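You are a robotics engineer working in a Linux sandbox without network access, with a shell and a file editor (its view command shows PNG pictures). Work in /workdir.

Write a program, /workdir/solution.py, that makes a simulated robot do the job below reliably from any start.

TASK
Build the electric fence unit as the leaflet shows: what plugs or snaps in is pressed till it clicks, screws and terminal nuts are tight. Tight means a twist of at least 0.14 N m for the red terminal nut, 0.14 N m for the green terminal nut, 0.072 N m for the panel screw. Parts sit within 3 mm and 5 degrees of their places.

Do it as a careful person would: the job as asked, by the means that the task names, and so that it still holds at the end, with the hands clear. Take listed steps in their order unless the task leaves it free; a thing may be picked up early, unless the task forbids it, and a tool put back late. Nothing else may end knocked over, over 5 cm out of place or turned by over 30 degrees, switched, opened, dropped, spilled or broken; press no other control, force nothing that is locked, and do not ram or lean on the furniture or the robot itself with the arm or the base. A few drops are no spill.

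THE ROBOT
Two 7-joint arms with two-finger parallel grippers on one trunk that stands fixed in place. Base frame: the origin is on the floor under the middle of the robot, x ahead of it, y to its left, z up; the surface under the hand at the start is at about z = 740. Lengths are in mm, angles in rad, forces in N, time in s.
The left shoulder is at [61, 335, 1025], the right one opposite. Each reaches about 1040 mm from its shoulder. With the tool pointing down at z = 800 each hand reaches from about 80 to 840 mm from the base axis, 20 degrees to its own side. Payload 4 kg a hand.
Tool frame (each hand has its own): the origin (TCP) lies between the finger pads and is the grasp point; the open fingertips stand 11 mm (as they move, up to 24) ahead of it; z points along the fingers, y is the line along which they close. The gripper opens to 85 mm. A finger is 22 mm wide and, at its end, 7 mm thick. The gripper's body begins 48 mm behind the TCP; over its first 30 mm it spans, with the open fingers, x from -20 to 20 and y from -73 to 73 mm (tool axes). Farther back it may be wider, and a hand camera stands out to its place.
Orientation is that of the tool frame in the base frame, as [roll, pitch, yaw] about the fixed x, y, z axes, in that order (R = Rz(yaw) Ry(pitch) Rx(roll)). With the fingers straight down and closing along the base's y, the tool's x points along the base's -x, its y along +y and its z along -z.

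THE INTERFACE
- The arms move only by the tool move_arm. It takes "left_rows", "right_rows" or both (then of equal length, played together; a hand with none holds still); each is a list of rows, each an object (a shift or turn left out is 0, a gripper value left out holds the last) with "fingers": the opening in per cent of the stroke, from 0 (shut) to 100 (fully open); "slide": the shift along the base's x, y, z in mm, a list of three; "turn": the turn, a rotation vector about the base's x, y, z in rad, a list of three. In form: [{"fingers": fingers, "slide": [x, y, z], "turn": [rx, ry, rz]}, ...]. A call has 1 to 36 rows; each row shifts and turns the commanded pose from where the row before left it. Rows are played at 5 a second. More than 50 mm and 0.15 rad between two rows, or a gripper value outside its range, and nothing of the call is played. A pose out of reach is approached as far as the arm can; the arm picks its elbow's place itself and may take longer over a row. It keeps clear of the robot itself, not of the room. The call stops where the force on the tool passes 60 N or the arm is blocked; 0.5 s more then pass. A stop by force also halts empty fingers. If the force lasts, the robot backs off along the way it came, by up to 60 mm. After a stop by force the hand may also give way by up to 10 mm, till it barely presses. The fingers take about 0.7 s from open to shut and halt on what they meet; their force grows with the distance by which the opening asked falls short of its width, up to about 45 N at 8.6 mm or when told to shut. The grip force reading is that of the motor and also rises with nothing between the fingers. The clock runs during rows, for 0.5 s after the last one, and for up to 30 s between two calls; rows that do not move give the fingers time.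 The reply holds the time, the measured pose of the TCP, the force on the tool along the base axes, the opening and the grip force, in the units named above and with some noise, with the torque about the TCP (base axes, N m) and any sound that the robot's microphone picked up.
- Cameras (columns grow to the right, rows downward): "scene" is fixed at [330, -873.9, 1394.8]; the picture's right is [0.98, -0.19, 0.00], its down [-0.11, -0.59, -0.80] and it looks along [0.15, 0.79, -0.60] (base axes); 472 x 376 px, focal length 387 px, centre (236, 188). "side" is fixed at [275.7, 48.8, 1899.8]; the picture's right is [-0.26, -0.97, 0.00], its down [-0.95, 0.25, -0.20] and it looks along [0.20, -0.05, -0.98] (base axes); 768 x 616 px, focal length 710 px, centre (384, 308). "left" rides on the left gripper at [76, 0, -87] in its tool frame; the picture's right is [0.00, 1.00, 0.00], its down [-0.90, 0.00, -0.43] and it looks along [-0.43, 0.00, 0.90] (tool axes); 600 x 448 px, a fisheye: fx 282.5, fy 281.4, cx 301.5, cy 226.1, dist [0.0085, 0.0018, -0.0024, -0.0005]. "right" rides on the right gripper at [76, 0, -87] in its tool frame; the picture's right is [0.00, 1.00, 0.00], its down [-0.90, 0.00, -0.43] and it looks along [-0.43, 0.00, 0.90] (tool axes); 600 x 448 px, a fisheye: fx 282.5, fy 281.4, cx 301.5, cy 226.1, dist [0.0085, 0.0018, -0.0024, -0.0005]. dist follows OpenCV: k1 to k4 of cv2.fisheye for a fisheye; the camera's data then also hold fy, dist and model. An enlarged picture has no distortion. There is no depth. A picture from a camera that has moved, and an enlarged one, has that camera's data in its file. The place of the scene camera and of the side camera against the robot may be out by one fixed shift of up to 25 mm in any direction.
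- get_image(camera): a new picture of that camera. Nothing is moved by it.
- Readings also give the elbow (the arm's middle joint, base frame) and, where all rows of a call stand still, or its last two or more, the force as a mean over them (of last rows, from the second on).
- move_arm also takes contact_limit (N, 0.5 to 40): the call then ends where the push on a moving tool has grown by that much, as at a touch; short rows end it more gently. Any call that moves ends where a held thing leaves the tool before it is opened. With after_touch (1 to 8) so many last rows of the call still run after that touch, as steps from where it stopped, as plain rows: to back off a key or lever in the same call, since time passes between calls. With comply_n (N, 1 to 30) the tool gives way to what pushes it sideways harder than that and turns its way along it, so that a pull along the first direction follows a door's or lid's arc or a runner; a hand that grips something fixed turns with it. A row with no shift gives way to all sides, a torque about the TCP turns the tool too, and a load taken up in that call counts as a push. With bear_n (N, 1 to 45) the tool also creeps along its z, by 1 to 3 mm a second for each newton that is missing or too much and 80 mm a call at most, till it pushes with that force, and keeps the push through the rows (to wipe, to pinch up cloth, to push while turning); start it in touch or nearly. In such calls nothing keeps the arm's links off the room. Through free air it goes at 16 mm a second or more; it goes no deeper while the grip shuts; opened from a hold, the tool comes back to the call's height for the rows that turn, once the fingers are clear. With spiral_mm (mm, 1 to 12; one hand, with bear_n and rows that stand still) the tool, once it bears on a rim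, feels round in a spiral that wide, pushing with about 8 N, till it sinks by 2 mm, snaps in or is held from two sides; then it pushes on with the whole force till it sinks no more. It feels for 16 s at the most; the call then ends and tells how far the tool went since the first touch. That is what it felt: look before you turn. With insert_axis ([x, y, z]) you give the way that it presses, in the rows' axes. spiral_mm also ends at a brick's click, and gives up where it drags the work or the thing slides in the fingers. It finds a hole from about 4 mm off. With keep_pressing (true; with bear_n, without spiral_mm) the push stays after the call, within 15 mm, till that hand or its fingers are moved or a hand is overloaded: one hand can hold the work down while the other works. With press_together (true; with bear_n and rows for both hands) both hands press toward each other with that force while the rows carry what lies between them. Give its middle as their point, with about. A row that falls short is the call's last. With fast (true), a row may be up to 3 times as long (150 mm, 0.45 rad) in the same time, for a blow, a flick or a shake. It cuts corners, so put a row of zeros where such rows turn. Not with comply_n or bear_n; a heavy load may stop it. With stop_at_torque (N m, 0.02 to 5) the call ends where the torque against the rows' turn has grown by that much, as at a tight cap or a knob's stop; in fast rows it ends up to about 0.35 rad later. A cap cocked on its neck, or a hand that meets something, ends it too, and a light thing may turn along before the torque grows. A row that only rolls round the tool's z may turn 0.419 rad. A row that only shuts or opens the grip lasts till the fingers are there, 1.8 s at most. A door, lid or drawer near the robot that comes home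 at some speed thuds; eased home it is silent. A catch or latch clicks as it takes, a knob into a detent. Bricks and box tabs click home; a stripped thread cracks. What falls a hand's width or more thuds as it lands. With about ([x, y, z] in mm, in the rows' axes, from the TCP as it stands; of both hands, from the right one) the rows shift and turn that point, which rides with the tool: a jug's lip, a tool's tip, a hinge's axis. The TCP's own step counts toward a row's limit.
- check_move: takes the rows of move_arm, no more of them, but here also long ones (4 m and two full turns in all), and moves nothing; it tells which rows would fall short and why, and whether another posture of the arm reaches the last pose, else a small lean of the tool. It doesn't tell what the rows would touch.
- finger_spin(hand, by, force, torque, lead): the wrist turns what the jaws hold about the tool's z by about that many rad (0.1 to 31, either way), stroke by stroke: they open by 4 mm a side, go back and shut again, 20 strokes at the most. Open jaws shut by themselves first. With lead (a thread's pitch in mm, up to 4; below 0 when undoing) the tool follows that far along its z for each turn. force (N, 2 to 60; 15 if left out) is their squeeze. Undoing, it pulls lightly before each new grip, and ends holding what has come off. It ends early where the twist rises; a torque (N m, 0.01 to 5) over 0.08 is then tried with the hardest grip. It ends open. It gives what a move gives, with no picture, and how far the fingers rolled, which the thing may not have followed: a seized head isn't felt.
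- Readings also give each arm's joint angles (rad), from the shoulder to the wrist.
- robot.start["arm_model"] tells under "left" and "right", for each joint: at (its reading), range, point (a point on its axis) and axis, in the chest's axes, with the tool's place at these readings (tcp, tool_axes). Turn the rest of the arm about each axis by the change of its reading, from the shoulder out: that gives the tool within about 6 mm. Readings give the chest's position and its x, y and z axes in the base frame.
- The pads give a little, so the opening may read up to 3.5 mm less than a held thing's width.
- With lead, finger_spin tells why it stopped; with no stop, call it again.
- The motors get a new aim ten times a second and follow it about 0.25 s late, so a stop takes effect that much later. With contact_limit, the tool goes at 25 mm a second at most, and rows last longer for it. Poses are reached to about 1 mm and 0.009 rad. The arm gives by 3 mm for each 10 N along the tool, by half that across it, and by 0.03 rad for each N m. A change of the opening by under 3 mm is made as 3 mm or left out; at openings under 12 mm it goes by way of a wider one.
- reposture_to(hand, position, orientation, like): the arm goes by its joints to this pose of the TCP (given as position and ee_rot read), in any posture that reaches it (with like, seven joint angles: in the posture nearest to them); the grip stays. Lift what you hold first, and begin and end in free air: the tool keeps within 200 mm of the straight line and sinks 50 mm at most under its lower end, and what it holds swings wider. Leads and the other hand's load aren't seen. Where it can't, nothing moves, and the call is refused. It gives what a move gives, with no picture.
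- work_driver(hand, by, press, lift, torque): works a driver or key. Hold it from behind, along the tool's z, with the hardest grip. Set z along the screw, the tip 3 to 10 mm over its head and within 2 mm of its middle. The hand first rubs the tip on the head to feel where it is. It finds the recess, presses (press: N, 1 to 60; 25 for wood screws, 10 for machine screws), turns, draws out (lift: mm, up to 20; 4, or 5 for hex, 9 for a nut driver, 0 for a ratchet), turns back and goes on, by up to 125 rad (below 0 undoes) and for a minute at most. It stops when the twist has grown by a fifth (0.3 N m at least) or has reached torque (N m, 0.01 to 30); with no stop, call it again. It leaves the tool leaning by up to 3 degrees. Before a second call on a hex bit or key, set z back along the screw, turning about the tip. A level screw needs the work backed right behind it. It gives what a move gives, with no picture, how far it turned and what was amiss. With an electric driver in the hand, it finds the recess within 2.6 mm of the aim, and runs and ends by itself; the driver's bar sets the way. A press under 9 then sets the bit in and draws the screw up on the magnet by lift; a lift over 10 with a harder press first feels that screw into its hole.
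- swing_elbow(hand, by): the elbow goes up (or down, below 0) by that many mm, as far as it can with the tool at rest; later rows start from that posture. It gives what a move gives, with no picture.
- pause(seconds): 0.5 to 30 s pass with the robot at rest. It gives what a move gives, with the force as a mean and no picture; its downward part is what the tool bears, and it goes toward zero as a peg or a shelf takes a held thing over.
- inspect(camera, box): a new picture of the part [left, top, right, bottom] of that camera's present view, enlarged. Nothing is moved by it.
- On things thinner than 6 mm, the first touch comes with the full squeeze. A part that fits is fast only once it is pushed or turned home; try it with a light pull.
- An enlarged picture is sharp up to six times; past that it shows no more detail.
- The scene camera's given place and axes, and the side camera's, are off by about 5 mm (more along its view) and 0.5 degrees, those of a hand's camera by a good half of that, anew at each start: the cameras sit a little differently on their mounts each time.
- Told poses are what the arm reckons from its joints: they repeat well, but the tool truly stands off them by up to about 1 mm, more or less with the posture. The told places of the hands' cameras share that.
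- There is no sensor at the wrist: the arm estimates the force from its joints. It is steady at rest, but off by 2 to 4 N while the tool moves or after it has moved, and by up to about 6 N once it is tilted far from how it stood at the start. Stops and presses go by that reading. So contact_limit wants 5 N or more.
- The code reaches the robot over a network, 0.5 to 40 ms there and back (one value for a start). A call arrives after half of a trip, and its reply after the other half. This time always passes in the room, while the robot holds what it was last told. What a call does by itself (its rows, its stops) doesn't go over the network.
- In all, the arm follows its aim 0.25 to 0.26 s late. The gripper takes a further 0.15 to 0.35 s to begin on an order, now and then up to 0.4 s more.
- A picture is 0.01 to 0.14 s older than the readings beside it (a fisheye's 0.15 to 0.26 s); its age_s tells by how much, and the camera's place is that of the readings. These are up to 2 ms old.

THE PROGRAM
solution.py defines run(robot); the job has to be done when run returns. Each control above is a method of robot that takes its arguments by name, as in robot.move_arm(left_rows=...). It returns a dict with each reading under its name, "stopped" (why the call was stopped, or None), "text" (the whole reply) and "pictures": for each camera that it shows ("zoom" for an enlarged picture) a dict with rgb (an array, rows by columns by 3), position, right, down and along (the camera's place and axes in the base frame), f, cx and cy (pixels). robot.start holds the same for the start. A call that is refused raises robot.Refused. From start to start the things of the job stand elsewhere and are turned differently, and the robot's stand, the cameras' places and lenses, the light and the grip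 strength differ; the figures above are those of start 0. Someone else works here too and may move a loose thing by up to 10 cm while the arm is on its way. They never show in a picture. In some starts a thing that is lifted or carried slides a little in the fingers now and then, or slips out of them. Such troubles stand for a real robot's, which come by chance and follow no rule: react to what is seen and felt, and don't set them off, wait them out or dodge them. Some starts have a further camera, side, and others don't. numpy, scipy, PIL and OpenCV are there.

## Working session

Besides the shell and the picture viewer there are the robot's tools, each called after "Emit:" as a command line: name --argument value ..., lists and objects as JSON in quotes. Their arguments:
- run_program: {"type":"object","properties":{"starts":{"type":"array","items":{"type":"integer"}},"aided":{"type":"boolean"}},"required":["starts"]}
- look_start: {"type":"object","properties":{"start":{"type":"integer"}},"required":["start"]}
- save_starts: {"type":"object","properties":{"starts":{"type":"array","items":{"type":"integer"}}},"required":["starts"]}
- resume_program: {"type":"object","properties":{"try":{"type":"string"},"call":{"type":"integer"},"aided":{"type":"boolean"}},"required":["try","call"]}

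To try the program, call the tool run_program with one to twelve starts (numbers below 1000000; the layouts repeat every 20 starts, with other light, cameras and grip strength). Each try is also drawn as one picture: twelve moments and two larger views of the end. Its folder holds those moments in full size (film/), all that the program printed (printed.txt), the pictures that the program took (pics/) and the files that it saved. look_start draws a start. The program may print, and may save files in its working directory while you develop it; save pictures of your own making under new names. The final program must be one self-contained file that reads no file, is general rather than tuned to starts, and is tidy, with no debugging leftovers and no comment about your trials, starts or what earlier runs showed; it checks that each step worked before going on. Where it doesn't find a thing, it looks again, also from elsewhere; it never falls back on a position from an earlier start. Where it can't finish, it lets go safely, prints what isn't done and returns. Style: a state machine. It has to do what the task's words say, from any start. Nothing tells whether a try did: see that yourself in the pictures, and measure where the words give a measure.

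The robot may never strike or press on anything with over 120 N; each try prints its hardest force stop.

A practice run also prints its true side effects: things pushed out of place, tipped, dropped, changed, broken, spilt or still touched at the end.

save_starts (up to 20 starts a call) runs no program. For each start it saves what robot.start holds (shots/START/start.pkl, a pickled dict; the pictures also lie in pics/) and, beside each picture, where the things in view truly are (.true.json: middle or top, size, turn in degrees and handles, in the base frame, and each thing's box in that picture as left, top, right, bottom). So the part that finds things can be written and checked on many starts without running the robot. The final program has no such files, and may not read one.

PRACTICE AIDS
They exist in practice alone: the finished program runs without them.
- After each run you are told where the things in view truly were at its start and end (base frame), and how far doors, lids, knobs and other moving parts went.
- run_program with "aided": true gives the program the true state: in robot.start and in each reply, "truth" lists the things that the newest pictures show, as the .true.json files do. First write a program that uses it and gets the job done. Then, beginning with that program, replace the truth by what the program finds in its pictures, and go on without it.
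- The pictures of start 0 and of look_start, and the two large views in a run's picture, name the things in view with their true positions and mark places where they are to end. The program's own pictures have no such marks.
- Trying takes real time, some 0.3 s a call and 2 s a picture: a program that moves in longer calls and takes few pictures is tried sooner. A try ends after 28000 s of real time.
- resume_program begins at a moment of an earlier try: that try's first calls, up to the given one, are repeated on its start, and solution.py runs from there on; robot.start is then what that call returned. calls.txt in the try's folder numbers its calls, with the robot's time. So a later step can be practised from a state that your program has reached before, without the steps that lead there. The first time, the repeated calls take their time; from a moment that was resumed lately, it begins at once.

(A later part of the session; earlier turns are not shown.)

```bash
cd /workdir; sed -n 284,302p src/s80_job.py; cat src/s40_arm.py
```

```text
            return self.stop

        def dislike(hand, grasp):
            return 0.5 * (hand is not self.hand) + 2 * sum(grasp.is_like(other) for other in progress.failed_grasps)

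        tumble = part.fallen and not part.askew and progress.asides > 0
        for plan in plans_for(self.hands, self.bench, part, self.todo[0], dislike, progress.setbacks > 1, tumble):
            if self.use(plan.hand).can_follow(plan.route()):
                self.plan, self.offset = plan, inverse(self.seat_pose(plan.step)) @ plan.goal
                #D note('  plan', plan.hand.name, 'direct' if plan.step.parent else f'via {plan.goal[:2, 3]} tilt {lean_of(plan.goal) / DEG:.0f}', 'rough' * plan.grasp.rough, 'cost', round(plan.cost, 1), 'grasp', round(plan.grasp.cost, 1), plan.grasp.width, 'lean', yaw_and_lean(plan.start @ plan.grasp.tool)[1] / DEG, yaw_and_lean(plan.goal @ plan.grasp.tool)[1] / DEG)
                return self.approach
            #D note('  cannot follow', plan.hand.name, round(plan.cost, 1))
        raise Setback(f"no hand can take the {part.kind.name} to its seat")

    def approach(self):
        """Brings the open fingers over the part, looks once more, and lowers them round it."""
        hand, part, plan, kind = self.hand, self.part, self.plan, self.part.kind
        if kind is PANEL:
            view = self.view_housing(290, hand.twist(plan.goal @ plan.grasp.tool))
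# ----------------------------------------------------------------------------
# The arms
# ----------------------------------------------------------------------------

POINTING_DOWN = pose(turn=(0, math.pi, 0))
WRIST_LENGTH = 309.5
UPPER_ARM, FOREARM = 420.6, 315.0
HIGHEST_ELBOW = (50.0, 417.6)
REACH = (262.0, 724.0)
STROKE = 85.0
CAMERA_PITCH = 0.445
NOMINAL_MOUNT = np.array([[0, -math.cos(CAMERA_PITCH), -math.sin(CAMERA_PITCH), 76.0],
                          [1, 0, 0, 0],
                          [0, -math.sin(CAMERA_PITCH), math.cos(CAMERA_PITCH), -87.5],
                          [0, 0, 0, 1]])
CLEAR_VIEW = (158, 4, 442, 288)


class Setback(Exception):
    """Something did not go as it should; the message says what."""


def tool_pose(position, yaw=0.0, lean=(0, 0, 0)):
    """The tool pointing down, turned by yaw (0: camera towards the robot), then leant."""
    return pose(position, lean) @ pose(turn=(0, 0, yaw)) @ POINTING_DOWN


def yaw_and_lean(T):
    """Inverse of tool_pose for the tool's orientation."""
    axis = np.array([T[1, 2], -T[0, 2], 0])
    lean = unit(axis) * math.atan2(np.linalg.norm(axis), -T[2, 2])
    return yaw_of(pose(turn=-lean) @ T @ POINTING_DOWN), lean


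class Hand:
    """One arm with its gripper and camera: its last readings, and moves to absolute poses."""

    def __init__(self, robot, name):
        self.robot, self.name = robot, name
        self.side = 1 if name == "left" else -1
        self.shoulder = np.array(robot.start["chest position"]) + robot.start["arm_model"][name]["point"][1]
        self.fisheye = Lens(robot.get_image(camera=name)["pictures"][name])
        self.mount = NOMINAL_MOUNT
        self.table_rgb = TABLE_RGB
        self.clicks = 0
        self.tangled = False
        self.read(robot.start)

    def read(self, reply):
        self.reply = reply
        self.pose = pose(reply[self.name + "_position"], Rotation.from_euler("xyz", reply[self.name + "_ee_rot"]).as_rotvec())
        self.force = np.array(reply[self.name + "_force"], float)
        self.opening = float(reply[self.name + "_grip_width"])
        self.elbow = np.array(reply[self.name + "_elbow"], float)
        joints = reply[self.name + "_joint angles"]
        self.tangled |= np.abs(joints[:5:2]).max() > 2.3 or joints[1] < -0.3 or "at its end" in reply.get("text", "")
        forearm = self.position - WRIST_LENGTH * self.pose[:3, 2] - self.elbow
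        wound = math.atan2(forearm[1], forearm[0]) + self.side * (math.pi - joints[6])
        self.yaw = wound + wrap(yaw_and_lean(self.pose)[0] - wound)
        self.clicks += any(word in str(reply.get("heard")) for word in ("snap", "click"))
        #D trace(self, reply)
        return reply

    @property
    def position(self):
        return self.pose[:3, 3].copy()

    def stretch(self, T):
        """Distance from the shoulder to the wrist when the tool is at T. It counts for less where the
        upper arm would stand nearly upright, as the shoulder's joints wind up there."""
        x, y, z = T[:3, 3] - WRIST_LENGTH * T[:3, 2] - self.shoulder
        room = math.dist((math.hypot(x, y), z), HIGHEST_ELBOW) - FOREARM
        return min(math.hypot(x, y, z), REACH[0] + 4 * room)

    def bearing(self, position):
        return math.atan2(position[1] - self.shoulder[1], position[0] - self.shoulder[0])

    def twist(self, T):
        """How far the last joint is from the middle of its range when the tool is at T."""
        return wrap(yaw_and_lean(T)[0] - self.bearing(T[:3, 3] - WRIST_LENGTH * T[:3, 2]) - math.pi)

    def winding(self, T):
        """T's yaw, counted so that the wrist stays within its range."""
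        return self.bearing(T[:3, 3] - WRIST_LENGTH * T[:3, 2]) + self.side * math.pi + self.twist(T)

    def can_take(self, T):
        """Whether the arm, with its elbow up, can hold the tool at T."""
        wrist = T[:3, 3] - WRIST_LENGTH * T[:3, 2] - self.shoulder
        length = np.linalg.norm(wrist)
        if not REACH[0] - 1 < self.stretch(T) < REACH[1] + 1:
            return False
        slope = math.asin(wrist[2] / length) - math.acos((FOREARM ** 2 + length ** 2 - UPPER_ARM ** 2) / (2 * FOREARM * length))
        forearm = math.cos(slope) * unit(wrist * (1, 1, 0)) + math.sin(slope) * UP
        return forearm @ T[:3, 2] > math.cos(1.9) and abs(self.twist(T)) < 2.85

    def within_reach(self, T, pivot=None, reach=REACH):
        """T, leant about a pivot (or its TCP) as far as it takes to bring the wrist within reach."""
        limit = np.clip(self.stretch(T), *reach)
        way = np.sign(self.stretch(T) - limit)
        if way == 0:
            return T
        pivot = T[:3, 3] if pivot is None else pivot
        axis = way * np.cross(unit((pivot - self.shoulder) * (1, 1, 0)), UP)
        low, high = 0.0, 1.0
        for _ in range(11):
            middle = (low + high) / 2
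            beyond = way * (self.stretch(turned_about(T, pivot, middle * axis)) - limit) > 0
            low, high = (middle, high) if beyond else (low, middle)
        return turned_about(T, pivot, high * axis)

    def path(self, start, goal, start_yaw=None, goal_yaw=None, step=45.0):
        """Poses along a straight line, with the yaw and the lean changing evenly; the shortest turn by default."""
        (yaw0, lean0), (yaw1, lean1) = yaw_and_lean(start), yaw_and_lean(goal)
        yaw0, yaw1 = (yaw0, yaw0 + wrap(yaw1 - yaw0)) if start_yaw is None else (start_yaw, goal_yaw)
        shift = goal[:3, 3] - start[:3, 3]
        stretches = (*REACH, self.stretch(start), self.stretch(goal))
        reach = (min(stretches) - 0.5, max(stretches) + 0.5)
        count = max(1, math.ceil(max(np.linalg.norm(shift) / step, abs(yaw1 - yaw0) / 0.135, np.linalg.norm(lean1 - lean0) / 0.135)))
        while True:
            poses = [self.within_reach(tool_pose(start[:3, 3] + s * shift, yaw0 + s * (yaw1 - yaw0), lean0 + s * (lean1 - lean0)),
                                       reach=reach) for s in np.arange(1, count + 1) / count]
            if max(np.linalg.norm(turn_between(a, b)) for a, b in zip([start] + poses, poses)) < 0.147:
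                return poses
            count += 1 + count // 6

    def rows(self, poses):
        chain = [self.pose, *poses]
        return [{"slide": (b - a)[:3, 3].tolist(), "turn": turn_between(a, b).tolist()} for a, b in zip(chain, chain[1:])]

    def can_follow(self, poses):
        some = poses[::-1][::len(poses) // 36 + 1][::-1]
        return "fall short" not in self.robot.check_move(**{self.name + "_rows": self.rows(some)})["text"]

    def play(self, poses, opening=None, rest=0, **options):
        """Plays one row for each pose, then `rest` still rows. True where nothing cut them short."""
        rows = self.rows(poses) + [{"slide": [0, 0, 0]} for _ in range(rest)]
        if opening is not None:
            rows[0]["fingers"] = float(np.clip(100 * opening / STROKE, 0, 100))
        for first in range(0, len(rows), 36):
            reply = self.read(self.robot.move_arm(**{self.name + "_rows": rows[first:first + 36]}, **options))
            if reply["stopped"] or "out of reach" in reply["text"]:
                return False
        return True

    def go(self, poses, opening=None, **options):
        """Plays poses that must all be reached."""
        if not self.play(poses, opening, **options):
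            raise Setback(f"the {self.name} hand was stopped: {self.reply['stopped'] or 'out of reach'}")

    def column(self, T, start, end, step):
        """Poses straight over T, from one height of the TCP (left out) to another."""
        heights = np.linspace(start, end, math.ceil(abs(end - start) / step) + 1)[1:]
        reach = (min(REACH[0], self.stretch(T)) - 3, max(REACH[1], self.stretch(T)) + 3)
        return [self.within_reach(shifted(T, (z - T[2, 3]) * UP), reach=reach) for z in heights]

    def rise(self, by, step=20.0):
        self.go(self.column(self.pose, self.position[2], self.position[2] + by, step))

    def back_off(self, by):
        """Rises as far as it can, and makes room with the elbow where a joint is at its end."""
        top = self.position[2] + by
        for _ in range(3):
            if self.position[2] > top - 2 or self.play(self.column(self.pose, self.position[2], top, 12)):
                return
            self.raise_elbow()

    def descend(self, goal, slow=0.0, limit=9.0):
        """Goes straight down to a pose, gently over the last `slow` mm. False where it touches something first."""
        top = self.position[2]
        near = min(goal[2, 3] + slow, top)
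        poses = self.column(goal, top, near, 5.0) + self.column(goal, near, goal[2, 3], 1.5)
        return top < goal[2, 3] + 0.5 or self.play(poses, contact_limit=limit)

    def fly(self, goal, relief, opening=None, load=None):
        """Goes to a pose, or as near over it as is clear of the things on the table; first up, if need be.
        `load` are points of what the hand holds, in the tool's frame."""
        if self.tangled:
            self.unwind()
        widths = {round(self.opening), round(self.opening if opening is None else opening)}
        points = np.vstack([gripper_points(width)[0][::2] for width in widths] + ([] if load is None else [load]))

        def raised(T, level):
            return self.within_reach(shifted(T, max(level - T[2, 3], 0) * UP))

        def across(start, level, step):
            end = raised(goal, level)
            return self.path(start, end, self.yaw, self.winding(end), step)

        level = min(self.position[2], goal[2, 3])
        while level < TABLE + 400:
            start = raised(self.pose, level)
            lack = 10 + max(relief.over(carry(T, points), 12) for T in [start, *across(start, level, 15)])
            if lack <= 0:
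                break
            level += max(lack, 5)
        if level > self.position[2] + 1:
            self.rise(level - self.position[2], 30 if load is None else 18)
        self.go(across(self.pose, level, 45 if load is None else 30), opening, rest=2)

    def unwind(self):
        """Goes up into free air, and there into a posture in which each joint has room."""
        height = TABLE + 350
        self.back_off(height - self.position[2])
        if self.position[2] > TABLE + 250:
            self.read(self.robot.reposture_to(hand=self.name, position=[480, self.shoulder[1], height],
                                              orientation=[math.pi, 0, 0], like=[0, 0.25, 0, 1.45, 0, 1.45, 0]))
        self.tangled = False

    def press(self, force, **options):
        """Pushes straight down with this force."""
        self.play([], rest=6, bear_n=force, insert_axis=[0, 0, -1], **options)

    def spin(self, **options):
        return self.read(self.robot.finger_spin(hand=self.name, **options))

    def raise_elbow(self):
        self.read(self.robot.swing_elbow(hand=self.name, by=300))

    def trim(self, goal):
        """Brings the tool exactly over a pose nearby. The arm leaves out tiny steps, so it goes by a detour."""
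        goal = self.within_reach(shifted(goal, max(self.position[2] - goal[2, 3], 0) * UP), reach=(REACH[0] - 3, REACH[1] + 3))
        for _ in range(3):
            miss, turn = goal[:3, 3] - self.position, np.linalg.norm(turn_between(self.pose, goal))
            if np.linalg.norm(miss[:2]) < 0.7 and abs(miss[2]) < 1.5 and turn < 0.3 * DEG:
                return
            detour = turned_about(goal, goal[:3, 3], UP * (1.2 * DEG if turn > 0.15 * DEG else 0))
            self.go(self.path(self.pose, shifted(detour, (0, 1.5, 3)), step=15) + [goal], rest=2)

    def grip(self, opening):
        self.play([], opening, rest=1)
        return self.opening

    def look(self, points=None, blockers=(), box=None):
        """A picture; enlarged to a box, or to just hold `points`, if given. The arm must be at rest."""
        if points is not None:
            uv = self.fisheye.project(carry(inverse(self.pose @ self.mount), points))
            low, high = (np.clip(bound, 40, self.fisheye.size - 40) for bound in (uv.min(0), uv.max(0)))
            half = np.maximum((high - low) / 2, 40)
            box = (*np.maximum((low + high) / 2 - half, 0), *np.minimum((low + high) / 2 + half, self.fisheye.size))
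        if box is None:
            picture = self.robot.get_image(camera=self.name)["pictures"][self.name]
        else:
            picture = self.robot.inspect(camera=self.name, box=[int(v) for v in box])["pictures"]["zoom"]
        axes = np.stack([picture["right"], picture["down"], picture["along"]], 1)
        tool = pose(self.position, Rotation.from_matrix(axes @ NOMINAL_MOUNT[:3, :3].T).as_rotvec())
        table_rgb = table_colour(np.asarray(picture["rgb"]))
        self.table_rgb = self.table_rgb if table_rgb is None else table_rgb
        fingers = (gripper_model(round(self.opening), False), tool)
        return View(picture, tool @ self.mount, [*blockers, fingers], self.table_rgb, tool)

    def look_at(self, model, T, border, blockers=()):
        """An enlarged picture of a model at a pose, with a border round it."""
        corners = itertools.product(*zip(model.low - (border, border, 0), model.high + (border, border, 0)))
        return self.look(carry(T, list(corners)), blockers)

    def viewpoint(self, target, distance, twist=0.0, lean=(0, 0, 0), aside=0.16):
        """The tool's pose from which the camera has `target` in the middle of its clear view."""
        T = tool_pose((0, 0, 0), self.bearing(target) + math.pi + twist, lean)
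        sight = carry(T, NOMINAL_MOUNT[:3, 3] + distance * unit((-aside, 0, 1)))
        return self.within_reach(shifted(T, target - sight), np.asarray(target, float), (REACH[0] + 20, REACH[1] - 10))
```

```bash
cd /workdir; cat src/s25_kit.py src/s20_models.py
```

```text
class Grip:
    """A way to hold a part: the heading of the closing line, the width between the pads, the point
    that they must cover, and how far past that point the fingertips may reach, the best first."""

    def __init__(self, heading, width, height, depths, at=(0, 0)):
        self.heading, self.width, self.depths = heading, width, depths
        self.point = (*at, height)


def tipped(model, heading, tilt, T=np.eye(4)):
    """The pose of a model that is tipped from T towards a heading, and touches the table."""
    T = pose(turn=tilt * np.array([-math.sin(heading), math.cos(heading), 0])) @ T
    return shifted(T, (TABLE - carry(T, model.corners)[:, 2].min()) * UP)


def fallen_poses(model, headings):
    """The poses in which a model may lie on the table, tipped over towards these headings; the most upright first."""
    centre = np.average([solid.corners.mean(0) for solid in model.solids], 0, [solid.volume for solid in model.solids])
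    poses = {}
    for heading in headings:
        plane = np.array([(math.cos(heading), math.sin(heading), 0), UP])
        hull = ConvexHull(model.corners @ plane.T)
        for (a, b), (outward, upward, _) in zip(hull.points[hull.simplices], hull.equations):
            tilt, length = abs(math.atan2(outward, -upward)), np.linalg.norm(b - a)
            if tilt > 0.5 and length > 3.5 and -1.5 < (plane @ centre - a) @ (b - a) / length < length + 1.5:
                poses[round(tilt / 0.26), heading * (tilt < 3)] = tipped(model, heading, tilt)
    return sorted(poses.values(), key=lean_of)


class Kind:
    """A kind of part. `symmetry` is how often it is the same in a full turn; 0 for a round one. `waist` is the
    height at which to hold it once it has fallen over, and `stand` how high over the table it stands before that."""

    def __init__(self, name, model, symmetry, grips=(), waist=None, stand=0.0):
        self.name, self.model, self.symmetry, self.grips, self.waist, self.stand = name, model, symmetry, grips, waist, stand
        self.colours = sorted({solid.colour for solid in model.solids} - {"any"})
        self.size = model.high - model.low
        self.turns = [flat_pose(0, 0, 0, yaw) for yaw in np.linspace(0, 2 * math.pi, symmetry or 24, endpoint=False)]
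        self.headings = () if waist is None else (X, Y) if symmetry else (X,)
        self.rests = [flat_pose(0, 0, TABLE + stand), *fallen_poses(model, self.headings)]

    def attitudes(self):
        """Poses that cover all the ways in which a part may lie askew. One that is too flat to fall over only slants."""
        if not self.headings:
            return [tipped(self.model, k * math.pi / 3, 0.25 * (k > 0)) for k in range(7)]
        return [tipped(self.model, heading, k * math.pi / 8) for heading in self.headings for k in range(9) if k % 8 or heading == X]

    def yaws(self, T, step):
        """The turns about the upright, `step` apart, that make a difference to a part that rests like T."""
        symmetry = self.symmetry if abs(T[2, 2]) > 0.99 else 1
        return np.arange(0, 2 * math.pi / symmetry - 0.01, step) if symmetry else (0.0,)


X, Y = 0.0, math.pi / 2
HOUSING = Kind("housing", housing_model(), 1)
TRANSFORMER = Kind("transformer", block_model(44, 50, 52.7, 3, "red", 16.5, 29.8, [box(44.1, 17.6, 0, 53.9, "black")]), 2,
                   [Grip(X, 44, 45, (8, 5, 2)), Grip(Y, 50, 45, (8, 5, 2))], 27)
CAPACITOR = Kind("capacitor", block_model(30, 54, 48, 3.6, "blue", 17.8, 27), 2,
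                 [Grip(X, 30, 41, (7, 4, 1.5)), Grip(Y, 54, 41, (7, 4, 1.5))], 24)
BATTERY = Kind("battery", block_model(38, 70, 54, 6, "green", 23, 31.2), 2,
               [Grip(X, 38, 44, (7, 4, 1.5)), Grip(Y, 70, 44, (7, 4, 1.5))], 27)
BOARD = Kind("board", board_model(), 1, [Grip(X, 28, 24, (7, 4), (0, 2.9))])
SIREN = Kind("siren", siren_model(), 0, [Grip(X, 41.8, 30, (5, 3, 1.5))], 18)
RELAY = Kind("relay", relay_model(), 2, [Grip(X, 22, 22, (7, 3)), Grip(Y, 22, 22, (7, 3))], 18)
RED_FUSE = Kind("red fuse", fuse_model("red"), 2, [Grip(X, 19, 16, (5, 2.5))], 18, RACK_SLOT)
YELLOW_FUSE = Kind("yellow fuse", fuse_model("yellow"), 2, [Grip(X, 19, 16, (5, 2.5))], 18, RACK_SLOT)
PANEL = Kind("panel", panel_model(), 1, [Grip(X, 16, 47, (12,))])
SCREW = Kind("screw", screw_model(), 0, [Grip(X, 9, 13.2, (2.7,))], 13.2)
ROCKER_GRIPS = [Grip(X, 24, 16.5, (3.6, 2.6)), Grip(Y, 18, 16.5, (3.6, 2.6))]
RED_ROCKER = Kind("red rocker", rocker_model("red"), 2, ROCKER_GRIPS, 15.4)
BLACK_ROCKER = Kind("black rocker", rocker_model("black"), 2, ROCKER_GRIPS, 15.4)
KNOB = Kind("knob", knob_model(), 0, [Grip(X, 22.2, 11, (6, 3))], 9)
LAMP = Kind("lamp", lamp_model(), 0, [Grip(X, 15, 20, (4, 2))], 13)
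DISPLAY = Kind("display", display_model(), 2, [Grip(X, 28, 17, (4, 2.5, 1)), Grip(Y, 50, 17, (4, 2.5, 1))], 15)
RED_NUT = Kind("red nut", nut_model("red"), 0, [Grip(X, 25.8, 14, (6, 3))], 12)
GREEN_NUT = Kind("green nut", nut_model("green"), 0, [Grip(X, 25.8, 14, (6, 3))], 12)


class Thread:
    """A thread's pitch, its length from the first touch to tight, and the twist to tighten it to."""

    def __init__(self, pitch, length, torque):
        self.pitch, self.length, self.torque = pitch, length, torque
        self.angle = 2 * math.pi * length / pitch

    def left_after(self, angle):
        return self.length * max(1 - angle / self.angle, 0)


class Step:
    """A part and its seat on its parent, where it rests, snaps in or is screwed on. The heights count from the seat:
    where it may first touch (`entry`), where it is lined up (`hover`), where it may be let go. `steepest` is how
    many degrees the tool may lean there. In a `narrow` seat the knuckles may brush the wall as they open."""

    def __init__(self, kind, parent, seat, entry, hover, let_go=(0,), steepest=32, narrow=False, snaps=False, thread=None):
        self.kind, self.parent, self.seat, self.narrow = kind, parent, seat, narrow
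        self.entry, self.hover, self.steepest, self.snaps, self.thread = entry, hover, steepest, snaps, thread
        self.let_go = (thread.length, thread.length + 3) if thread else let_go


SOCKET = SOCKET_TOP - 7
STEPS = (
    Step(TRANSFORMER, HOUSING, flat_pose(40, -72, FLOOR), 13, 85, (0, 5)),
    Step(CAPACITOR, HOUSING, flat_pose(40, -5, FLOOR), 13, 85, (0, 5)),
    Step(BATTERY, HOUSING, flat_pose(40, 68, FLOOR), 13, 85, (0, 5)),
    Step(BOARD, HOUSING, flat_pose(-40, 35, BOARD_SEAT), 6, 67),
    Step(SIREN, HOUSING, flat_pose(-40, -68, FLOOR), 13, 85, (0, 6)),
    Step(RELAY, BOARD, flat_pose(0, 33.9, SOCKET), 7, 35, steepest=15, snaps=True),
    Step(RED_FUSE, BOARD, flat_pose(0, -22, SOCKET), 7, 35, narrow=True, snaps=True),
    Step(YELLOW_FUSE, BOARD, flat_pose(0, -43, SOCKET), 7, 35, narrow=True, snaps=True),
    Step(PANEL, HOUSING, flat_pose(0, 0, RIM + 3 - PANEL_TOP), 15, 33),
    *(Step(SCREW, PANEL, flat_pose(*at, PANEL_TOP - 12), 12, 30, steepest=48, thread=Thread(0.8, 5.2, 0.105)) for at in POSTS),
    *(Step(BLACK_ROCKER if k else RED_ROCKER, PANEL, flat_pose(*at, PANEL_TOP - 13), 13, 30, (1.5, 3), 15, snaps=True)
      for k, at in enumerate(ROCKER_HOLES)),
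    Step(KNOB, PANEL, flat_pose(-52, -46, PANEL_TOP + 2.5), 18, 33, steepest=15, snaps=True),
    Step(LAMP, PANEL, flat_pose(-52, -94, PANEL_TOP - 11), 11, 28, steepest=15, snaps=True),
    Step(DISPLAY, PANEL, flat_pose(52, 62, PANEL_TOP - 12), 12, 30, steepest=15, snaps=True),
    *(Step(kind, PANEL, flat_pose(*STUDS[colour], PANEL_TOP + 5.3), 15, 31, thread=Thread(1.0, 5.7, 0.3))
      for kind, colour in ((RED_NUT, "red"), (GREEN_NUT, "green"))),
)
# ----------------------------------------------------------------------------
# The kit. A part's frame has its origin in the middle of its foot and the axes
# that it has when fitted: x to the back of the unit, y to its left, z up.
# ----------------------------------------------------------------------------

TABLE = 740.0
RIM = 83.0
FLOOR = 10.0
BOARD_SEAT = 28.0
SOCKET_TOP = 10.6
PANEL_TOP = 18.0
RACK_SLOT = 9.0
POSTS = ((0, 108), (0, -108))
ROCKER_HOLES = tuple((-52, y) for y in (92, 62, 32, 2))
STUDS = {"red": (50, -30), "green": (50, -85)}


def housing_model(with_inside=False):
    solids = [box(3, 240, 0, RIM, "white", (x, 0), "none") for x in (83.5, -83.5)]
    solids += [box(170, 3, 0, RIM, "white", (0, y), "none") for y in (118.5, -118.5)]
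    solids += [turned([(14, 0), (14, RIM)], "white", at, "none", 12) for at in POSTS]
    solids += [box(170, 240, 0, FLOOR, "white", edges="none"), box(198, 268, 0, 8, "wood", edges="none")]
    for a, b in itertools.product((1, -1), repeat=2):
        solids += [box(13, 46, 8, 22, "wood", (a * 92, b * 111), "none"), box(46, 13, 8, 22, "wood", (a * 76, b * 127), "none")]
    marks = [circle(d, RIM, at) for at in POSTS for d in (5, 14)]
    if with_inside:
        marks += [rectangle(sx, sy, 22, (40, y)) for sx, sy, y in ((52, 58, -72), (38, 62, -5), (46, 78, 68))]
        marks += [circle(d, 22.6, (-40, -68)) for d in (43.3, 49.5)]
    return Model(solids, marks, [rectangle(170, 240, RIM), rectangle(164, 234, RIM)[::-1]])


def block_model(sx, sy, height, radius, colour, terminal, label, extra=()):
    terminals = [box(8, 6, height - 1, height + 1.6, "gold", (0, y)) for y in (terminal, -terminal)]
    labels = [box(0.2, 0.8 * sy, label, label + 11, "any", (x, 0)) for x in (sx / 2, -sx / 2)]
    return Model([rounded_box(sx, sy, 0, height, radius, colour, edges="outline"), *terminals, *labels, *extra])


def siren_model():
    return Model([turned([(39.6, 0), (41.8, 1.2), (41.8, 32.9), (35.6, 36)], "black"),
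                  turned([(27.7, 35), (27.7, 36.3)], "yellow"), turned([(8, 35), (8, 36.4)], "black")])


def board_model():
    solids = [box(56, 110, 0, 2, "green"), box(28, 16, 2, 31.5, "metal", (0, 2.9)),
              box(12, 22, 2, SOCKET_TOP, "orange", (0, 33.9)), box(22, 11, 2, SOCKET_TOP, "red", (0, -22)),
              box(22, 11, 2, SOCKET_TOP, "yellow", (0, -43))]
    solids += [turned([(7.5, 2), (7.5, 13)], "any", at, "none", 8) for at in ((21, 33), (-22, 42), (-17, 17), (19, -31))]
    return Model(solids, [circle(2.8, 2, (x, y), 10) for x in (24, -24) for y in (51, -51)])


def plug(sx, sy, height, colour):
    """A plug's foot, with its chamfer."""
    return Solid(np.vstack([rectangle(sx - 2.4, sy - 2.4, 0), rectangle(sx, sy, 1.2), rectangle(sx, sy, height)]), colour)


def fuse_model(colour):
    return Model([rounded_box(19, 5, 7, 21, 0.8, colour), plug(14.2, 3.4, 7, "any")])


def relay_model():
    return Model([rounded_box(22, 22, 7, 29, 0.9, "orange"), plug(4.2, 14.2, 7, "any")])


def panel_model():
    z = PANEL_TOP
    solids = [box(178, 248, 0, z, "white"), rounded_box(16, 102, 42, 52, 1.5, "black", edges="outline")]
    solids += [box(15, 10, z, 43, "black", (0, y), "none") for y in (46, -46)]
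    solids += [box(5, 236, z - 1, z + 0.1, "red", (-83, 0), "none")]
    solids += [turned([(29.7, z), (29.7, z + 2)], colour, at) for colour, at in STUDS.items()]
    solids += [turned([(6, z), (6, 38)], "any", at, "none", 8) for at in (*STUDS.values(), (-52, -46))]
    holes = [rectangle(19.8, 13.8, z, at) for at in ROCKER_HOLES] + [circle(5.6, z, at, 12) for at in POSTS]
    holes += [rectangle(22.4, 44.4, z, (52, 62)), circle(12.4, z, (-52, -94))]
    return Model(solids + [Solid(np.vstack([hole, hole - UP]), "any", "none") for hole in holes], holes)


def screw_model():
    return Model([turned([(3.6, 0), (4.8, 0.7), (4.8, 12)], "metal", sides=12),
                  turned([(9, 12), (9, 14.4), (7.2, 16)], "metal", sides=12)])


def rocker_model(colour):
    halves = [Solid([(x, y, z) for y in (7.2, -7.2) for x, z in ((0, 17), (0, 21.2), (end, 17), (end, 23.7))], colour)
              for end in (10.5, -10.5)]
    return Model([plug(19.2, 13.2, 13, "black"), rounded_box(24, 18, 13, 17.7, 0.7, "black"), *halves])


def knob_model():
    return Model([turned([(22.5, 0), (21.8, 16.2)], "grey"), turned([(13.8, 16), (13.8, 16.8)], "grey"),
                  turned([(6, -0.05), (6, 1)], "black", sides=12)])


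def lamp_model():
    return Model([turned([(9.6, 0), (12, 1.2), (12, 11)], "black"),
                  turned([(15, 11), (18, 12.2), (18, 13.8), (15, 15)], "any"),
                  turned([(11, 15), (15, 17.5), (15, 22), (9, 25)], "amber")])


def display_model():
    return Model([plug(22, 44, 12, "black"), rounded_box(28, 50, 12, 20.3, 0.8, "black"), box(19.2, 42, 19, 20.8, "red")])


def nut_model(colour):
    return Model([turned([(19.8, 0), (19.8, 4.5)], colour),
                  turned([(19.8, 4.5), (25.8, 7), (25.8, 19), (21.8, 21)], colour)])


def tip_length(opening):
    """How far the fingertips stand ahead of the TCP."""
    return math.sqrt(57.15 ** 2 - (opening / 2 - 5.1) ** 2) - 32.2


@functools.lru_cache(None)
def gripper_model(opening, with_body=True):
    """The hand in its tool frame."""
    tip, inner = tip_length(opening), opening / 2
    solids = []
    for side in (1, -1):
        def piece(half_width, outline):
            return Solid([(x, side * y, z) for x in (half_width, -half_width) for y, z in outline], "black")
        solids += [piece(11, [(inner, tip), (inner + 7.5, tip), (inner + 12.7, tip - 5), (inner + 13.3, tip - 41), (inner, tip - 41)]),
                   piece(13.5, [(inner + 3, tip - 38), (inner + 14, tip - 38.5), (inner + 29, tip - 46), (inner + 33.5, tip - 53), (inner + 3, tip - 56)]),
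                   piece(19.5, [(inner + 2, tip - 48), (inner + 14, tip - 48), (20, -90), (6, -80)]),
                   piece(13.5, [(inner + 33.5, tip - 53), (inner + 18, tip - 48), (30, -95), (63 + 0.12 * opening, -64 - 0.28 * opening), (66, -100)])]
    if with_body:
        solids += [box(40, 76, -92, -48, "black"), turned([(80, -150), (80, -92)], "black", sides=8), box(19, 32, -118, -80.5, "black", (-45, 0)),
                   box(66, 50, -120, -80, "black", (68, 0)), box(130, 110, -330, -130, "white", (17, 0))]
    return Model(solids)


@functools.lru_cache(None)
def gripper_points(opening):
    """Points on the hand's edges, and which of them lie behind the fingers' ends."""
    points = gripper_model(opening).edge_points(4.0)
    return points, points[:, 2] < tip_length(opening) - 25


EMPTY_HOUSING = housing_model(with_inside=True)
RELAY_BODY, RELAY_BLADE = (Model([solid]) for solid in relay_model().solids)
RACK = Model([box(42, 216, 0, 16, "wood")])
```

```bash
cd /workdir; cat src/s70_plan.py; cat dev/lg dev/odd.py dev/ed.py
```

```text
# ----------------------------------------------------------------------------
# Choosing a hand and a grasp
# ----------------------------------------------------------------------------

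TOP_PITCHES = (0, 6, -6, 12, -12, 20, -20, 30, -30, 40, -40)
SIDE_PITCHES = (180, *(sign * pitch for pitch in (35, 45, 55, 70, 90, 125, 135, 145) for sign in (1, -1)))
OPEN_TO_TAKE = 8.0
OPEN_TO_LEAVE = 5.0
STOPOVER_COST = 15.0
# Room beside the hand, room under it, and what it costs to have no more than that.
MARGINS = ((6, 3.0, 0.0), (3, 2.0, 1.5), (1, 1.0, 5.0))


def clearance_cost(relief, T, opening):
    """The cost of how near the hand, at pose T, comes to the things beside it; None where it hits them."""
    points, behind = gripper_points(opening)
    points = carry(T, points)
    for beside, under, cost in MARGINS:
        if relief.over(points - np.where(behind, under, 0.4)[:, None] * UP, beside) <= 0:
            return cost
    return None


def opening_for(tool, width, more):
    """How far to open round a part; the further, the more the closing line slopes, as the hand comes straight down."""
    return min(width + more + 2 * round(15 * abs(tool[2, 1])), STROKE)


class Grasp:
    """The tool's pose in a part's frame, and the width between the pads. In a `rough` grasp the part
    may turn or slip between them."""

    def __init__(self, tool, width, cost, rough):
        self.tool, self.width, self.cost, self.rough = tool, width, cost, rough

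    def fits(self, opening):
        return 2 < opening < self.width + 4 if self.rough else -4 < opening - self.width < 2.5

    def is_like(self, other):
        return np.allclose(self.tool[:3, :3], other.tool[:3, :3], atol=0.12) and np.allclose(self.tool[:3, 3], other.tool[:3, 3], atol=2.5)


def vary_grip(kind, grip, pitches, offsets, cost, lying=None):
    """The grasps that a grip allows at which nothing but the pads touches the part. The grip is in the part's frame;
    or it is a rough one, in the frame in which the part has the pose `lying`."""
    rough = lying is not None
    frame = (inverse(lying) if rough else np.eye(4)) @ pose(grip.point)
    flips = (0, math.pi) if kind.symmetry == 1 or rough else (0,)
    for (rank, depth), pitch, offset, flip in itertools.product(enumerate(grip.depths), pitches, offsets, flips):
        tool = (frame @ flat_pose(0, 0, 0, grip.heading - math.pi / 2 + flip) @ pose(turn=(0, pitch * DEG, 0))
                @ POINTING_DOWN @ pose((offset, 0, depth - tip_length(grip.width))))
        gaps = [kind.model.gap(carry(tool, gripper_points(grip.width + more)[0])).min() for more in (3, OPEN_TO_TAKE)]
        if gaps[0] > 0.8 and gaps[1] > 1.5:
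            yield Grasp(tool, grip.width, cost + 0.8 * rank + (offset / 5.5) ** 2, rough)


@functools.lru_cache(None)
def top_grasps(kind, thorough=False):
    """The usual grasps from above; or many more, for a part that stands in a tight place."""
    pitches, offsets = (range(-54, 55, 3), (0, 5, -5, 9, -9)) if thorough else (TOP_PITCHES, (0, 6, -6))
    return [grasp for choice, grip in enumerate(kind.grips) for grasp in vary_grip(kind, grip, pitches, offsets, 0.5 * choice + thorough)]


def rough_grasps(kind, T):
    """Grasps from above, at any heading, for a part that lies anyhow at T: good enough to lift it out. The best
    ones close on it where it is narrow, and reach down to where it no longer widens."""
    points, middle, grasps = carry(T, kind.model.edge_points(2.0)), carry(T, kind.model.middle)[:2], []
    headings = np.arange(12) * math.pi / 12
    ways = np.stack([np.cos(headings), np.sin(headings)], 1)
    places = (points[:, :2] - middle) @ ways.T
    spans = np.ptp(places, axis=0)
    for rank, depth in enumerate(np.minimum(np.ptp(points[:, 2]) * np.array([0.8, 0.6, 0.4, 0.25]), (20, 14, 9, 6))):
        tips = points[:, 2].max() - depth
        for heading, way, span, upper in zip(headings, ways, spans, places[points[:, 2] > tips - 0.5].T):
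            grip = Grip(heading, round(np.ptp(upper)), tips + 3, (3,), middle + way * (upper.min() + upper.max()) / 2)
            cost = 0.8 * rank + 10 * (1 - grip.width / span) + 8 * math.log(span / spans.min())
            if 3 < grip.width < STROKE - OPEN_TO_TAKE:
                grasps += vary_grip(kind, grip, range(-48, 49, 4), (0, 7, -7), cost, T)
    return grasps


@functools.lru_cache(None)
def side_grasps(kind):
    """Grasps at the waist, across the way in which the part has fallen, by which it can be tipped up again.
    A thin part lies so low that slanting fingers reach it only with their corners."""
    depths, offsets, pitches = (7, 4, 2), (0, 4, -4, 7, -7), SIDE_PITCHES
    if kind.size.min() < 8:
        depths, offsets, pitches = (4, 1.4), (0, 9.6, -9.6), (*SIDE_PITCHES, 25, -25)
    grips = [Grip(heading + math.pi / 2, round(kind.size[int(heading == X)], 1), kind.waist, depths) for heading in kind.headings]
    return [grasp for grip in grips for grasp in vary_grip(kind, grip, pitches, offsets, 1)]


class Plan:
    """Which hand takes a part by which grasp, from which pose of it to which, for which step."""

    def __init__(self, hand, grasp, start, goal, step, cost):
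        self.hand, self.grasp, self.start, self.goal, self.step, self.cost = hand, grasp, start, goal, step, cost

    def route(self):
        """The tool's way, roughly, from where it is now."""
        hand, poses = self.hand, []
        last, yaw = hand.pose, hand.yaw
        for T in (self.start @ self.grasp.tool, self.goal @ self.grasp.tool):
            above = hand.within_reach(shifted(T, 100 * UP))
            poses += hand.path(last, above, yaw, hand.winding(above))[::-1][::4][::-1] + [T, above]
            last, yaw = above, hand.winding(above)
        return poses


def plans_between(starts, goals, step=None):
    """The plans that join two sets of holds, the best first."""
    plans = [Plan(*key, start, goals[key][1], step, key[1].cost + cost + goals[key][0])
             for key, (cost, start) in starts.items() if key in goals]
    return sorted(plans, key=lambda plan: plan.cost)


def cost_between(starts, goals):
    return min((key[1].cost + cost + goals[key][0] for key, (cost, _) in starts.items() if key in goals), default=math.inf)


class Planner:
    """Finds the ways to bring a loose part to its seat. `dislike` gives an added cost for a hand and a grasp."""

    def __init__(self, hands, bench, part, caution, dislike):
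        self.hands, self.bench, self.part, self.kind, self.dislike = hands, bench, part, part.kind, dislike
        self.relief = bench.relief(part, caution)

    def holds(self, T, grasps, more=OPEN_TO_TAKE, lift=20.0, steepest=66.0, roll=0.1, turns=None):
        """The ways to hold the part at pose T and to raise it straight by `lift`: for each (hand, grasp)
        the cost and the pose, of those that are the same for this part, to take it by."""
        found = {}
        for grasp, turn in itertools.product(grasps, turns or self.kind.turns):
            tool = T @ turn @ grasp.tool
            lean = math.acos(min(max(-tool[2, 2], -1), 1)) / DEG
            if abs(tool[2, 1]) > roll or lean > steepest:
                continue
            hands = [hand for hand in self.hands if hand.can_take(tool) and hand.can_take(shifted(tool, lift * UP))]
            cost = clearance_cost(self.relief, tool, opening_for(tool, grasp.width, more)) if hands else None
            for hand in hands if cost is not None else ():
                strain = (cost + lean / 14 * (1 + (lean / 50) ** 2) + 12 * abs(tool[2, 1])
                          + 0.08 * hand.twist(tool) ** 2 + (hand.stretch(tool) / REACH[1]) ** 8)
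                if strain < found.get((hand, grasp), (math.inf,))[0]:
                    found[hand, grasp] = (strain, T @ turn)
        return found

    def takes(self, grasps, turns=None):
        """The ways to take the part from where it lies."""
        holds = self.holds(self.part.pose, grasps, roll=0.45 if self.part.askew else 0.1, turns=turns)
        return {key: (cost + self.dislike(*key), T) for key, (cost, T) in holds.items()}

    def seat_holds(self, step, grasps):
        """The ways to hold the part where it is let go over its seat."""
        found = {}
        for rank, height in enumerate(step.let_go):
            T = shifted(self.bench.pose_of(step.parent) @ step.seat, height * UP)
            holds = self.holds(T, grasps, 0 if step.narrow else OPEN_TO_LEAVE, step.hover - height + 5, step.steepest)
            for key, (cost, goal) in holds.items():
                if cost + 2.5 * rank < found.get(key, (math.inf,))[0]:
                    found[key] = (cost + 2.5 * rank, goal)
        return found

    def table_steps(self, holds, rests, most):
        """For some free places of the table that a hand of each set of holds reaches well, the best first:
        steps that set the part down there, resting and turned in various ways."""
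        def awkwardness(spot, room):
            T = tool_pose((*spot, TABLE + 40))
            return (max(min(abs(hand.stretch(T) - 480) for hand in crew) for crew in crews)
                    + 0.2 * np.linalg.norm(spot - self.bench.housing[:2, 3]) - 3 * self.part.fallen * min(room, 90))

        model, crews, tried = self.kind.model, [{hand for hand, _ in ways} for ways in holds], []
        poses = [flat_pose(0, 0, 0, yaw) @ rest for rest in rests for yaw in self.kind.yaws(rest, math.pi / 4)]
        poses = [shifted(T, carry(T, model.middle) * (-1, -1, 0)) for T in poses]
        outline = model.edge_points(6.0)
        spots = self.bench.free_spots(self.relief, self.kind.size[:2].min() / 2 + 25)
        for spot, _ in sorted(spots, key=lambda spot: awkwardness(*spot)):
            if len(tried) < most and all(np.linalg.norm(spot - other) > 60 for other in tried):
                seats = [shifted(T, (*spot, 0)) for T in poses]
                steps = [Step(self.kind, None, seat, 0, 25) for seat in seats if self.relief.over(carry(seat, outline), 12) <= 1]
                if steps:
                    tried.append(spot)
                    yield steps

    def stopovers(self, takes, seats, grasps):
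        """Plans to free places of the table from which the part can go on to its seat, if need be by being
        tipped further up there. A part that has fallen may be laid on its side, too; a fuse stands only in its slot."""
        rests = [] if self.kind.stand else [flat_pose(0, 0, TABLE)]
        rests += [rest for rest in self.kind.rests if self.part.fallen and abs(lean_of(rest) - math.pi / 2) < 0.3]
        slots = [Step(kind, None, T, 7, 25) for kind, T in self.bench.slots.items() if kind is self.kind and self.part.fallen]
        for steps in self.table_steps([takes, seats], rests, 6):
            steps += slots
            there = {step: self.holds(step.seat, grasps) for step in steps}
            to_go = {step: cost_between(there[step], seats) for step in steps}
            for _ in range(2):
                to_go = {step: min(to_go[step], *(STOPOVER_COST + cost_between(there[step], there[other]) + to_go[other] for other in steps))
                         for step in steps}
            plans = [plan for step in steps if to_go[step] < math.inf for plan in plans_between(takes, there[step], step)[:2]]
            yield from sorted(plans, key=lambda plan: plan.cost + to_go[plan.step])[:4]

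    def to_seat(self, step, thorough):
        """The plans for a step, the best first: to the seat at one go, then by way of a stopover."""
        usual = top_grasps(self.kind) + (side_grasps(self.kind) if self.part.fallen else [])
        takes = self.takes(top_grasps(self.kind, True) if thorough else usual)
        grasps = list(dict.fromkeys([*usual, *(grasp for _, grasp in takes)]))
        seats = self.seat_holds(step, grasps)
        #D note('  holds', len(takes), len(seats), len(plans_between(takes, seats, step)))
        yield from plans_between(takes, seats, step)[:8]
        if takes and seats:
            yield from self.stopovers(takes, seats, grasps)

    def aside(self, grasps, tumble):
        """Plans that take the part by a rough grasp to a free place, and set it down there as it lies; or tipped, to tumble."""
        takes = self.takes(grasps, self.kind.turns[:1])
        takes = {key: takes[key] for key in sorted(takes, key=lambda key: key[1].cost + takes[key][0])[:60]}
        #D note('  rough', len(grasps), len(takes))
        tips = [(k * math.pi / 4, 0.9) for k in range(8)] if tumble else [(0, 0)]
        rests = [shifted(tipped(self.kind.model, *tip, self.part.pose), (2 + 6 * tumble) * UP) for tip in tips]
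        for steps in self.table_steps([takes], rests, 3) if takes else ():
            there = {step: self.holds(step.seat, {grasp for _, grasp in takes}, roll=0.3) for step in steps}
            plans = [plan for step in steps for plan in plans_between(takes, there[step], step)[:2]]
            yield from sorted(plans, key=lambda plan: plan.cost)[:6]


def plans_for(hands, bench, part, step, dislike, bold, tumble):
    """All the plans for a step, in the order in which to try them. In a tight place they take less caution towards
    the things that cannot be made out, and none if `bold`. A part that has no way to its seat is first set aside."""
    planners = [Planner(hands, bench, part, caution, dislike) for caution in (1, 0.6, 0)[:2 + bold]]
    if not (part.askew and part.kind.headings):
        for planner in planners:
            yield from planner.to_seat(step, False)
            if planner is not planners[0] and not part.fallen:
                yield from planner.to_seat(step, True)
    grasps = rough_grasps(part.kind, part.pose)
    for tip, planner in itertools.product((True, False) if tumble else (False,), planners):
        yield from planner.aside(grasps, tip)


def slant_viewpoints(hands, relief, target, slant):
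    """(hand, pose) pairs, the best first, from which a camera has a clear view of a point at about this slant."""
    found = []
    for distance, hand, twist in itertools.product((220, 280, 340), hands, np.arange(-7, 8) * 0.37):
        azimuth = hand.bearing(target) + twist
        T = hand.viewpoint(target, distance, twist, (1.12 - slant) * np.array([-math.sin(azimuth), math.cos(azimuth), 0]), 0.42)
        way = unit(carry(T, hand.mount[:3, 3]) - target)
        if abs(math.asin(way[2]) - slant) < 0.36 * slant and hand.can_take(T):
            sight = target + way * np.arange(15, distance, 3)[:, None]
            if relief.over(sight, 6) < 0 and relief.over(carry(T, gripper_points(STROKE)[0]), 12) < -10:
                found.append((distance / 100 + abs(abs(twist) - 1.7) + hands.index(hand) * 3, hand, T))
    return [(hand, T) for _, hand, T in sorted(found, key=lambda option: option[0])]


def pushing_poses(hands, relief, point):
    """(hand, pose) pairs, the best first, at which the shut fingertips lie on a point and are clear of all else."""
    found = []
    for hand, twist in itertools.product(hands, np.arange(-10, 11) * 0.26):
        T = tool_pose(point + tip_length(0) * UP, hand.bearing(point) + math.pi + twist)
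        T = hand.within_reach(T, point, (REACH[0], REACH[1] - 15))
        cost = clearance_cost(relief, shifted(T, 2 * UP), 0)
        if cost is not None and hand.can_take(T):
            found.append((cost + 20 * np.linalg.norm(yaw_and_lean(T)[1]) + 0.1 * twist ** 2 + hands.index(hand), hand, T))
    return [(hand, T) for _, hand, T in sorted(found, key=lambda option: option[0])]
#!/bin/bash
# lg RUN t0 t1 [all]: log lines between two sim times
python3 - "$@" <<'PY'
import sys,re
r,t0,t1=sys.argv[1],float(sys.argv[2]),float(sys.argv[3]); al=len(sys.argv)>4
t=0
for l in open(f'/workdir/runs/{r}/log.txt'):
    m=re.match(r'\s*~?([\d.]+) ',l)
    if m: t=float(m.group(1))
    if t0<=t<=t1 and (al or not l.startswith('      ~')): print(re.sub(r"'truth': \[.*\]\}\]",'',l.rstrip())[:210])
PY
"""odd.py RUNS: only the unusual lines"""
import sys,re
for run in sys.argv[1:]:
    print('---',run); step=''
    for l in open(f'/workdir/runs/{run}/log.txt'):
        if l.startswith('      ~'):
            m=re.search(r"'stopped': .(.{0,110})",l)
            if m and not re.search('changed by as much|twist at the wrist|it sank|left the tool',l): print('   ',step,l.split()[0],m.group(1))
            elif 'at its end' in l or 'heard' in l and not re.search("snap|click",l): print('   ',step,l.split()[0],l[l.index('{'):].strip()[:130])
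            continue
        l=re.sub(r'\s+',' ',l.strip()).replace('[ ','[').replace(' ]',']'); l=re.sub(r'(\.\d\d)\d+',r'\1',l); t,_,r=l.partition(' ')
        w=r.split(); odd=False
        if r.startswith('== choose'): step=re.sub(r' \[real.*','',r[10:])
        elif r.startswith('=='): odd=w[1] in('withdraw','push','put_back','search','survey') and float(t)>90
        elif r.startswith(('SETBACK','SKIP','cannot','pushed','Traceback','made out','beside','DROP','TRUTH','MODE')): odd='do not reach' not in r and not(r.startswith('made out') and 'askew' not in r and float(w[-1])>0.6)
        elif r.startswith('plan'): odd='via' in r or float(r.split('cost ')[1].split()[0])>12
        elif r.startswith('hidden'): odd=True
        elif r.startswith(('sight ','hover')): odd=float(w[-1])<0.5 or max(abs(float(x)) for x in re.search(r'\[(.*?)\]',r).group(1).split())>3
        elif r.startswith('verify'): odd=float(w[-1])<0.55 or max(abs(float(x)) for x in re.search(r'\[(.*?)\]',r).group(1).split())>1.6
        elif r.startswith('parent'): odd=float(w[-1])<0.5 or max(abs(float(x)) for x in re.search(r'\[(.*?)\]',r).group(1).split())>2
        elif r.startswith('in hand'): odd=max(float(w[-1]),float(w[-2]))<0.55 or max(abs(float(x)) for x in re.search(r'\[(.*?)\]',r).group(1).split())>2
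        elif r.startswith('blade'): odd=abs(float(w[-1]))<6
        elif r.startswith('stock'): odd=float(w[-1])<0.55
        if odd: print('   ',step,t,r[:130])
def sub(f,a,b,n=1):
    f='/workdir/src/'+[x for x in __import__('os').listdir('/workdir/src') if x.startswith(f)][0] if f[0]=='s' and len(f)==3 else f
    s=open(f).read(); assert s.count(a)>=1,(f,a); assert n==0 or s.count(a)==1,(f,a,'many'); open(f,'w').write(s.replace(a,b))
```

```bash
cd /workdir; ls runs | tail -30; for s in 82 85; do echo == $s; grep -n "'pop'" runs/030_start$s/log.txt | cut -c1-60; done; grep -c "pop" runs/0{28,30}*/log.txt
```

```text
028_start66
028_start68
028_start69
028_start71
028_start72
028_start74
028_start77
028_start78
028_start81
028_start82
029_start100
029_start103
029_start104
029_start105
029_start107
029_start119
029_start66
029_start72
029_start74
029_start82
030_start66
030_start68
030_start72
030_start74
030_start77
030_start81
030_start82
030_start83
030_start85
030_start90
== 82
968:      ~1382.2 r [588.8  84.  851.6] F [ 0.6 -1.2  1.2] w
== 85
664:      ~1041.0 r [488.7  57.5 851.8] F [-0.7  1.2 -1.8] w
runs/028_start66/log.txt:0
runs/028_start68/log.txt:0
runs/028_start69/log.txt:0
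runs/028_start71/log.txt:0
runs/028_start72/log.txt:0
runs/028_start74/log.txt:0
runs/028_start77/log.txt:0
runs/028_start78/log.txt:0
runs/028_start81/log.txt:0
runs/028_start82/log.txt:0
runs/030_start66/log.txt:0
runs/030_start68/log.txt:0
runs/030_start72/log.txt:0
runs/030_start74/log.txt:0
runs/030_start77/log.txt:0
runs/030_start81/log.txt:0
runs/030_start82/log.txt:1
runs/030_start83/log.txt:0
runs/030_start85/log.txt:1
runs/030_start90/log.txt:0
```

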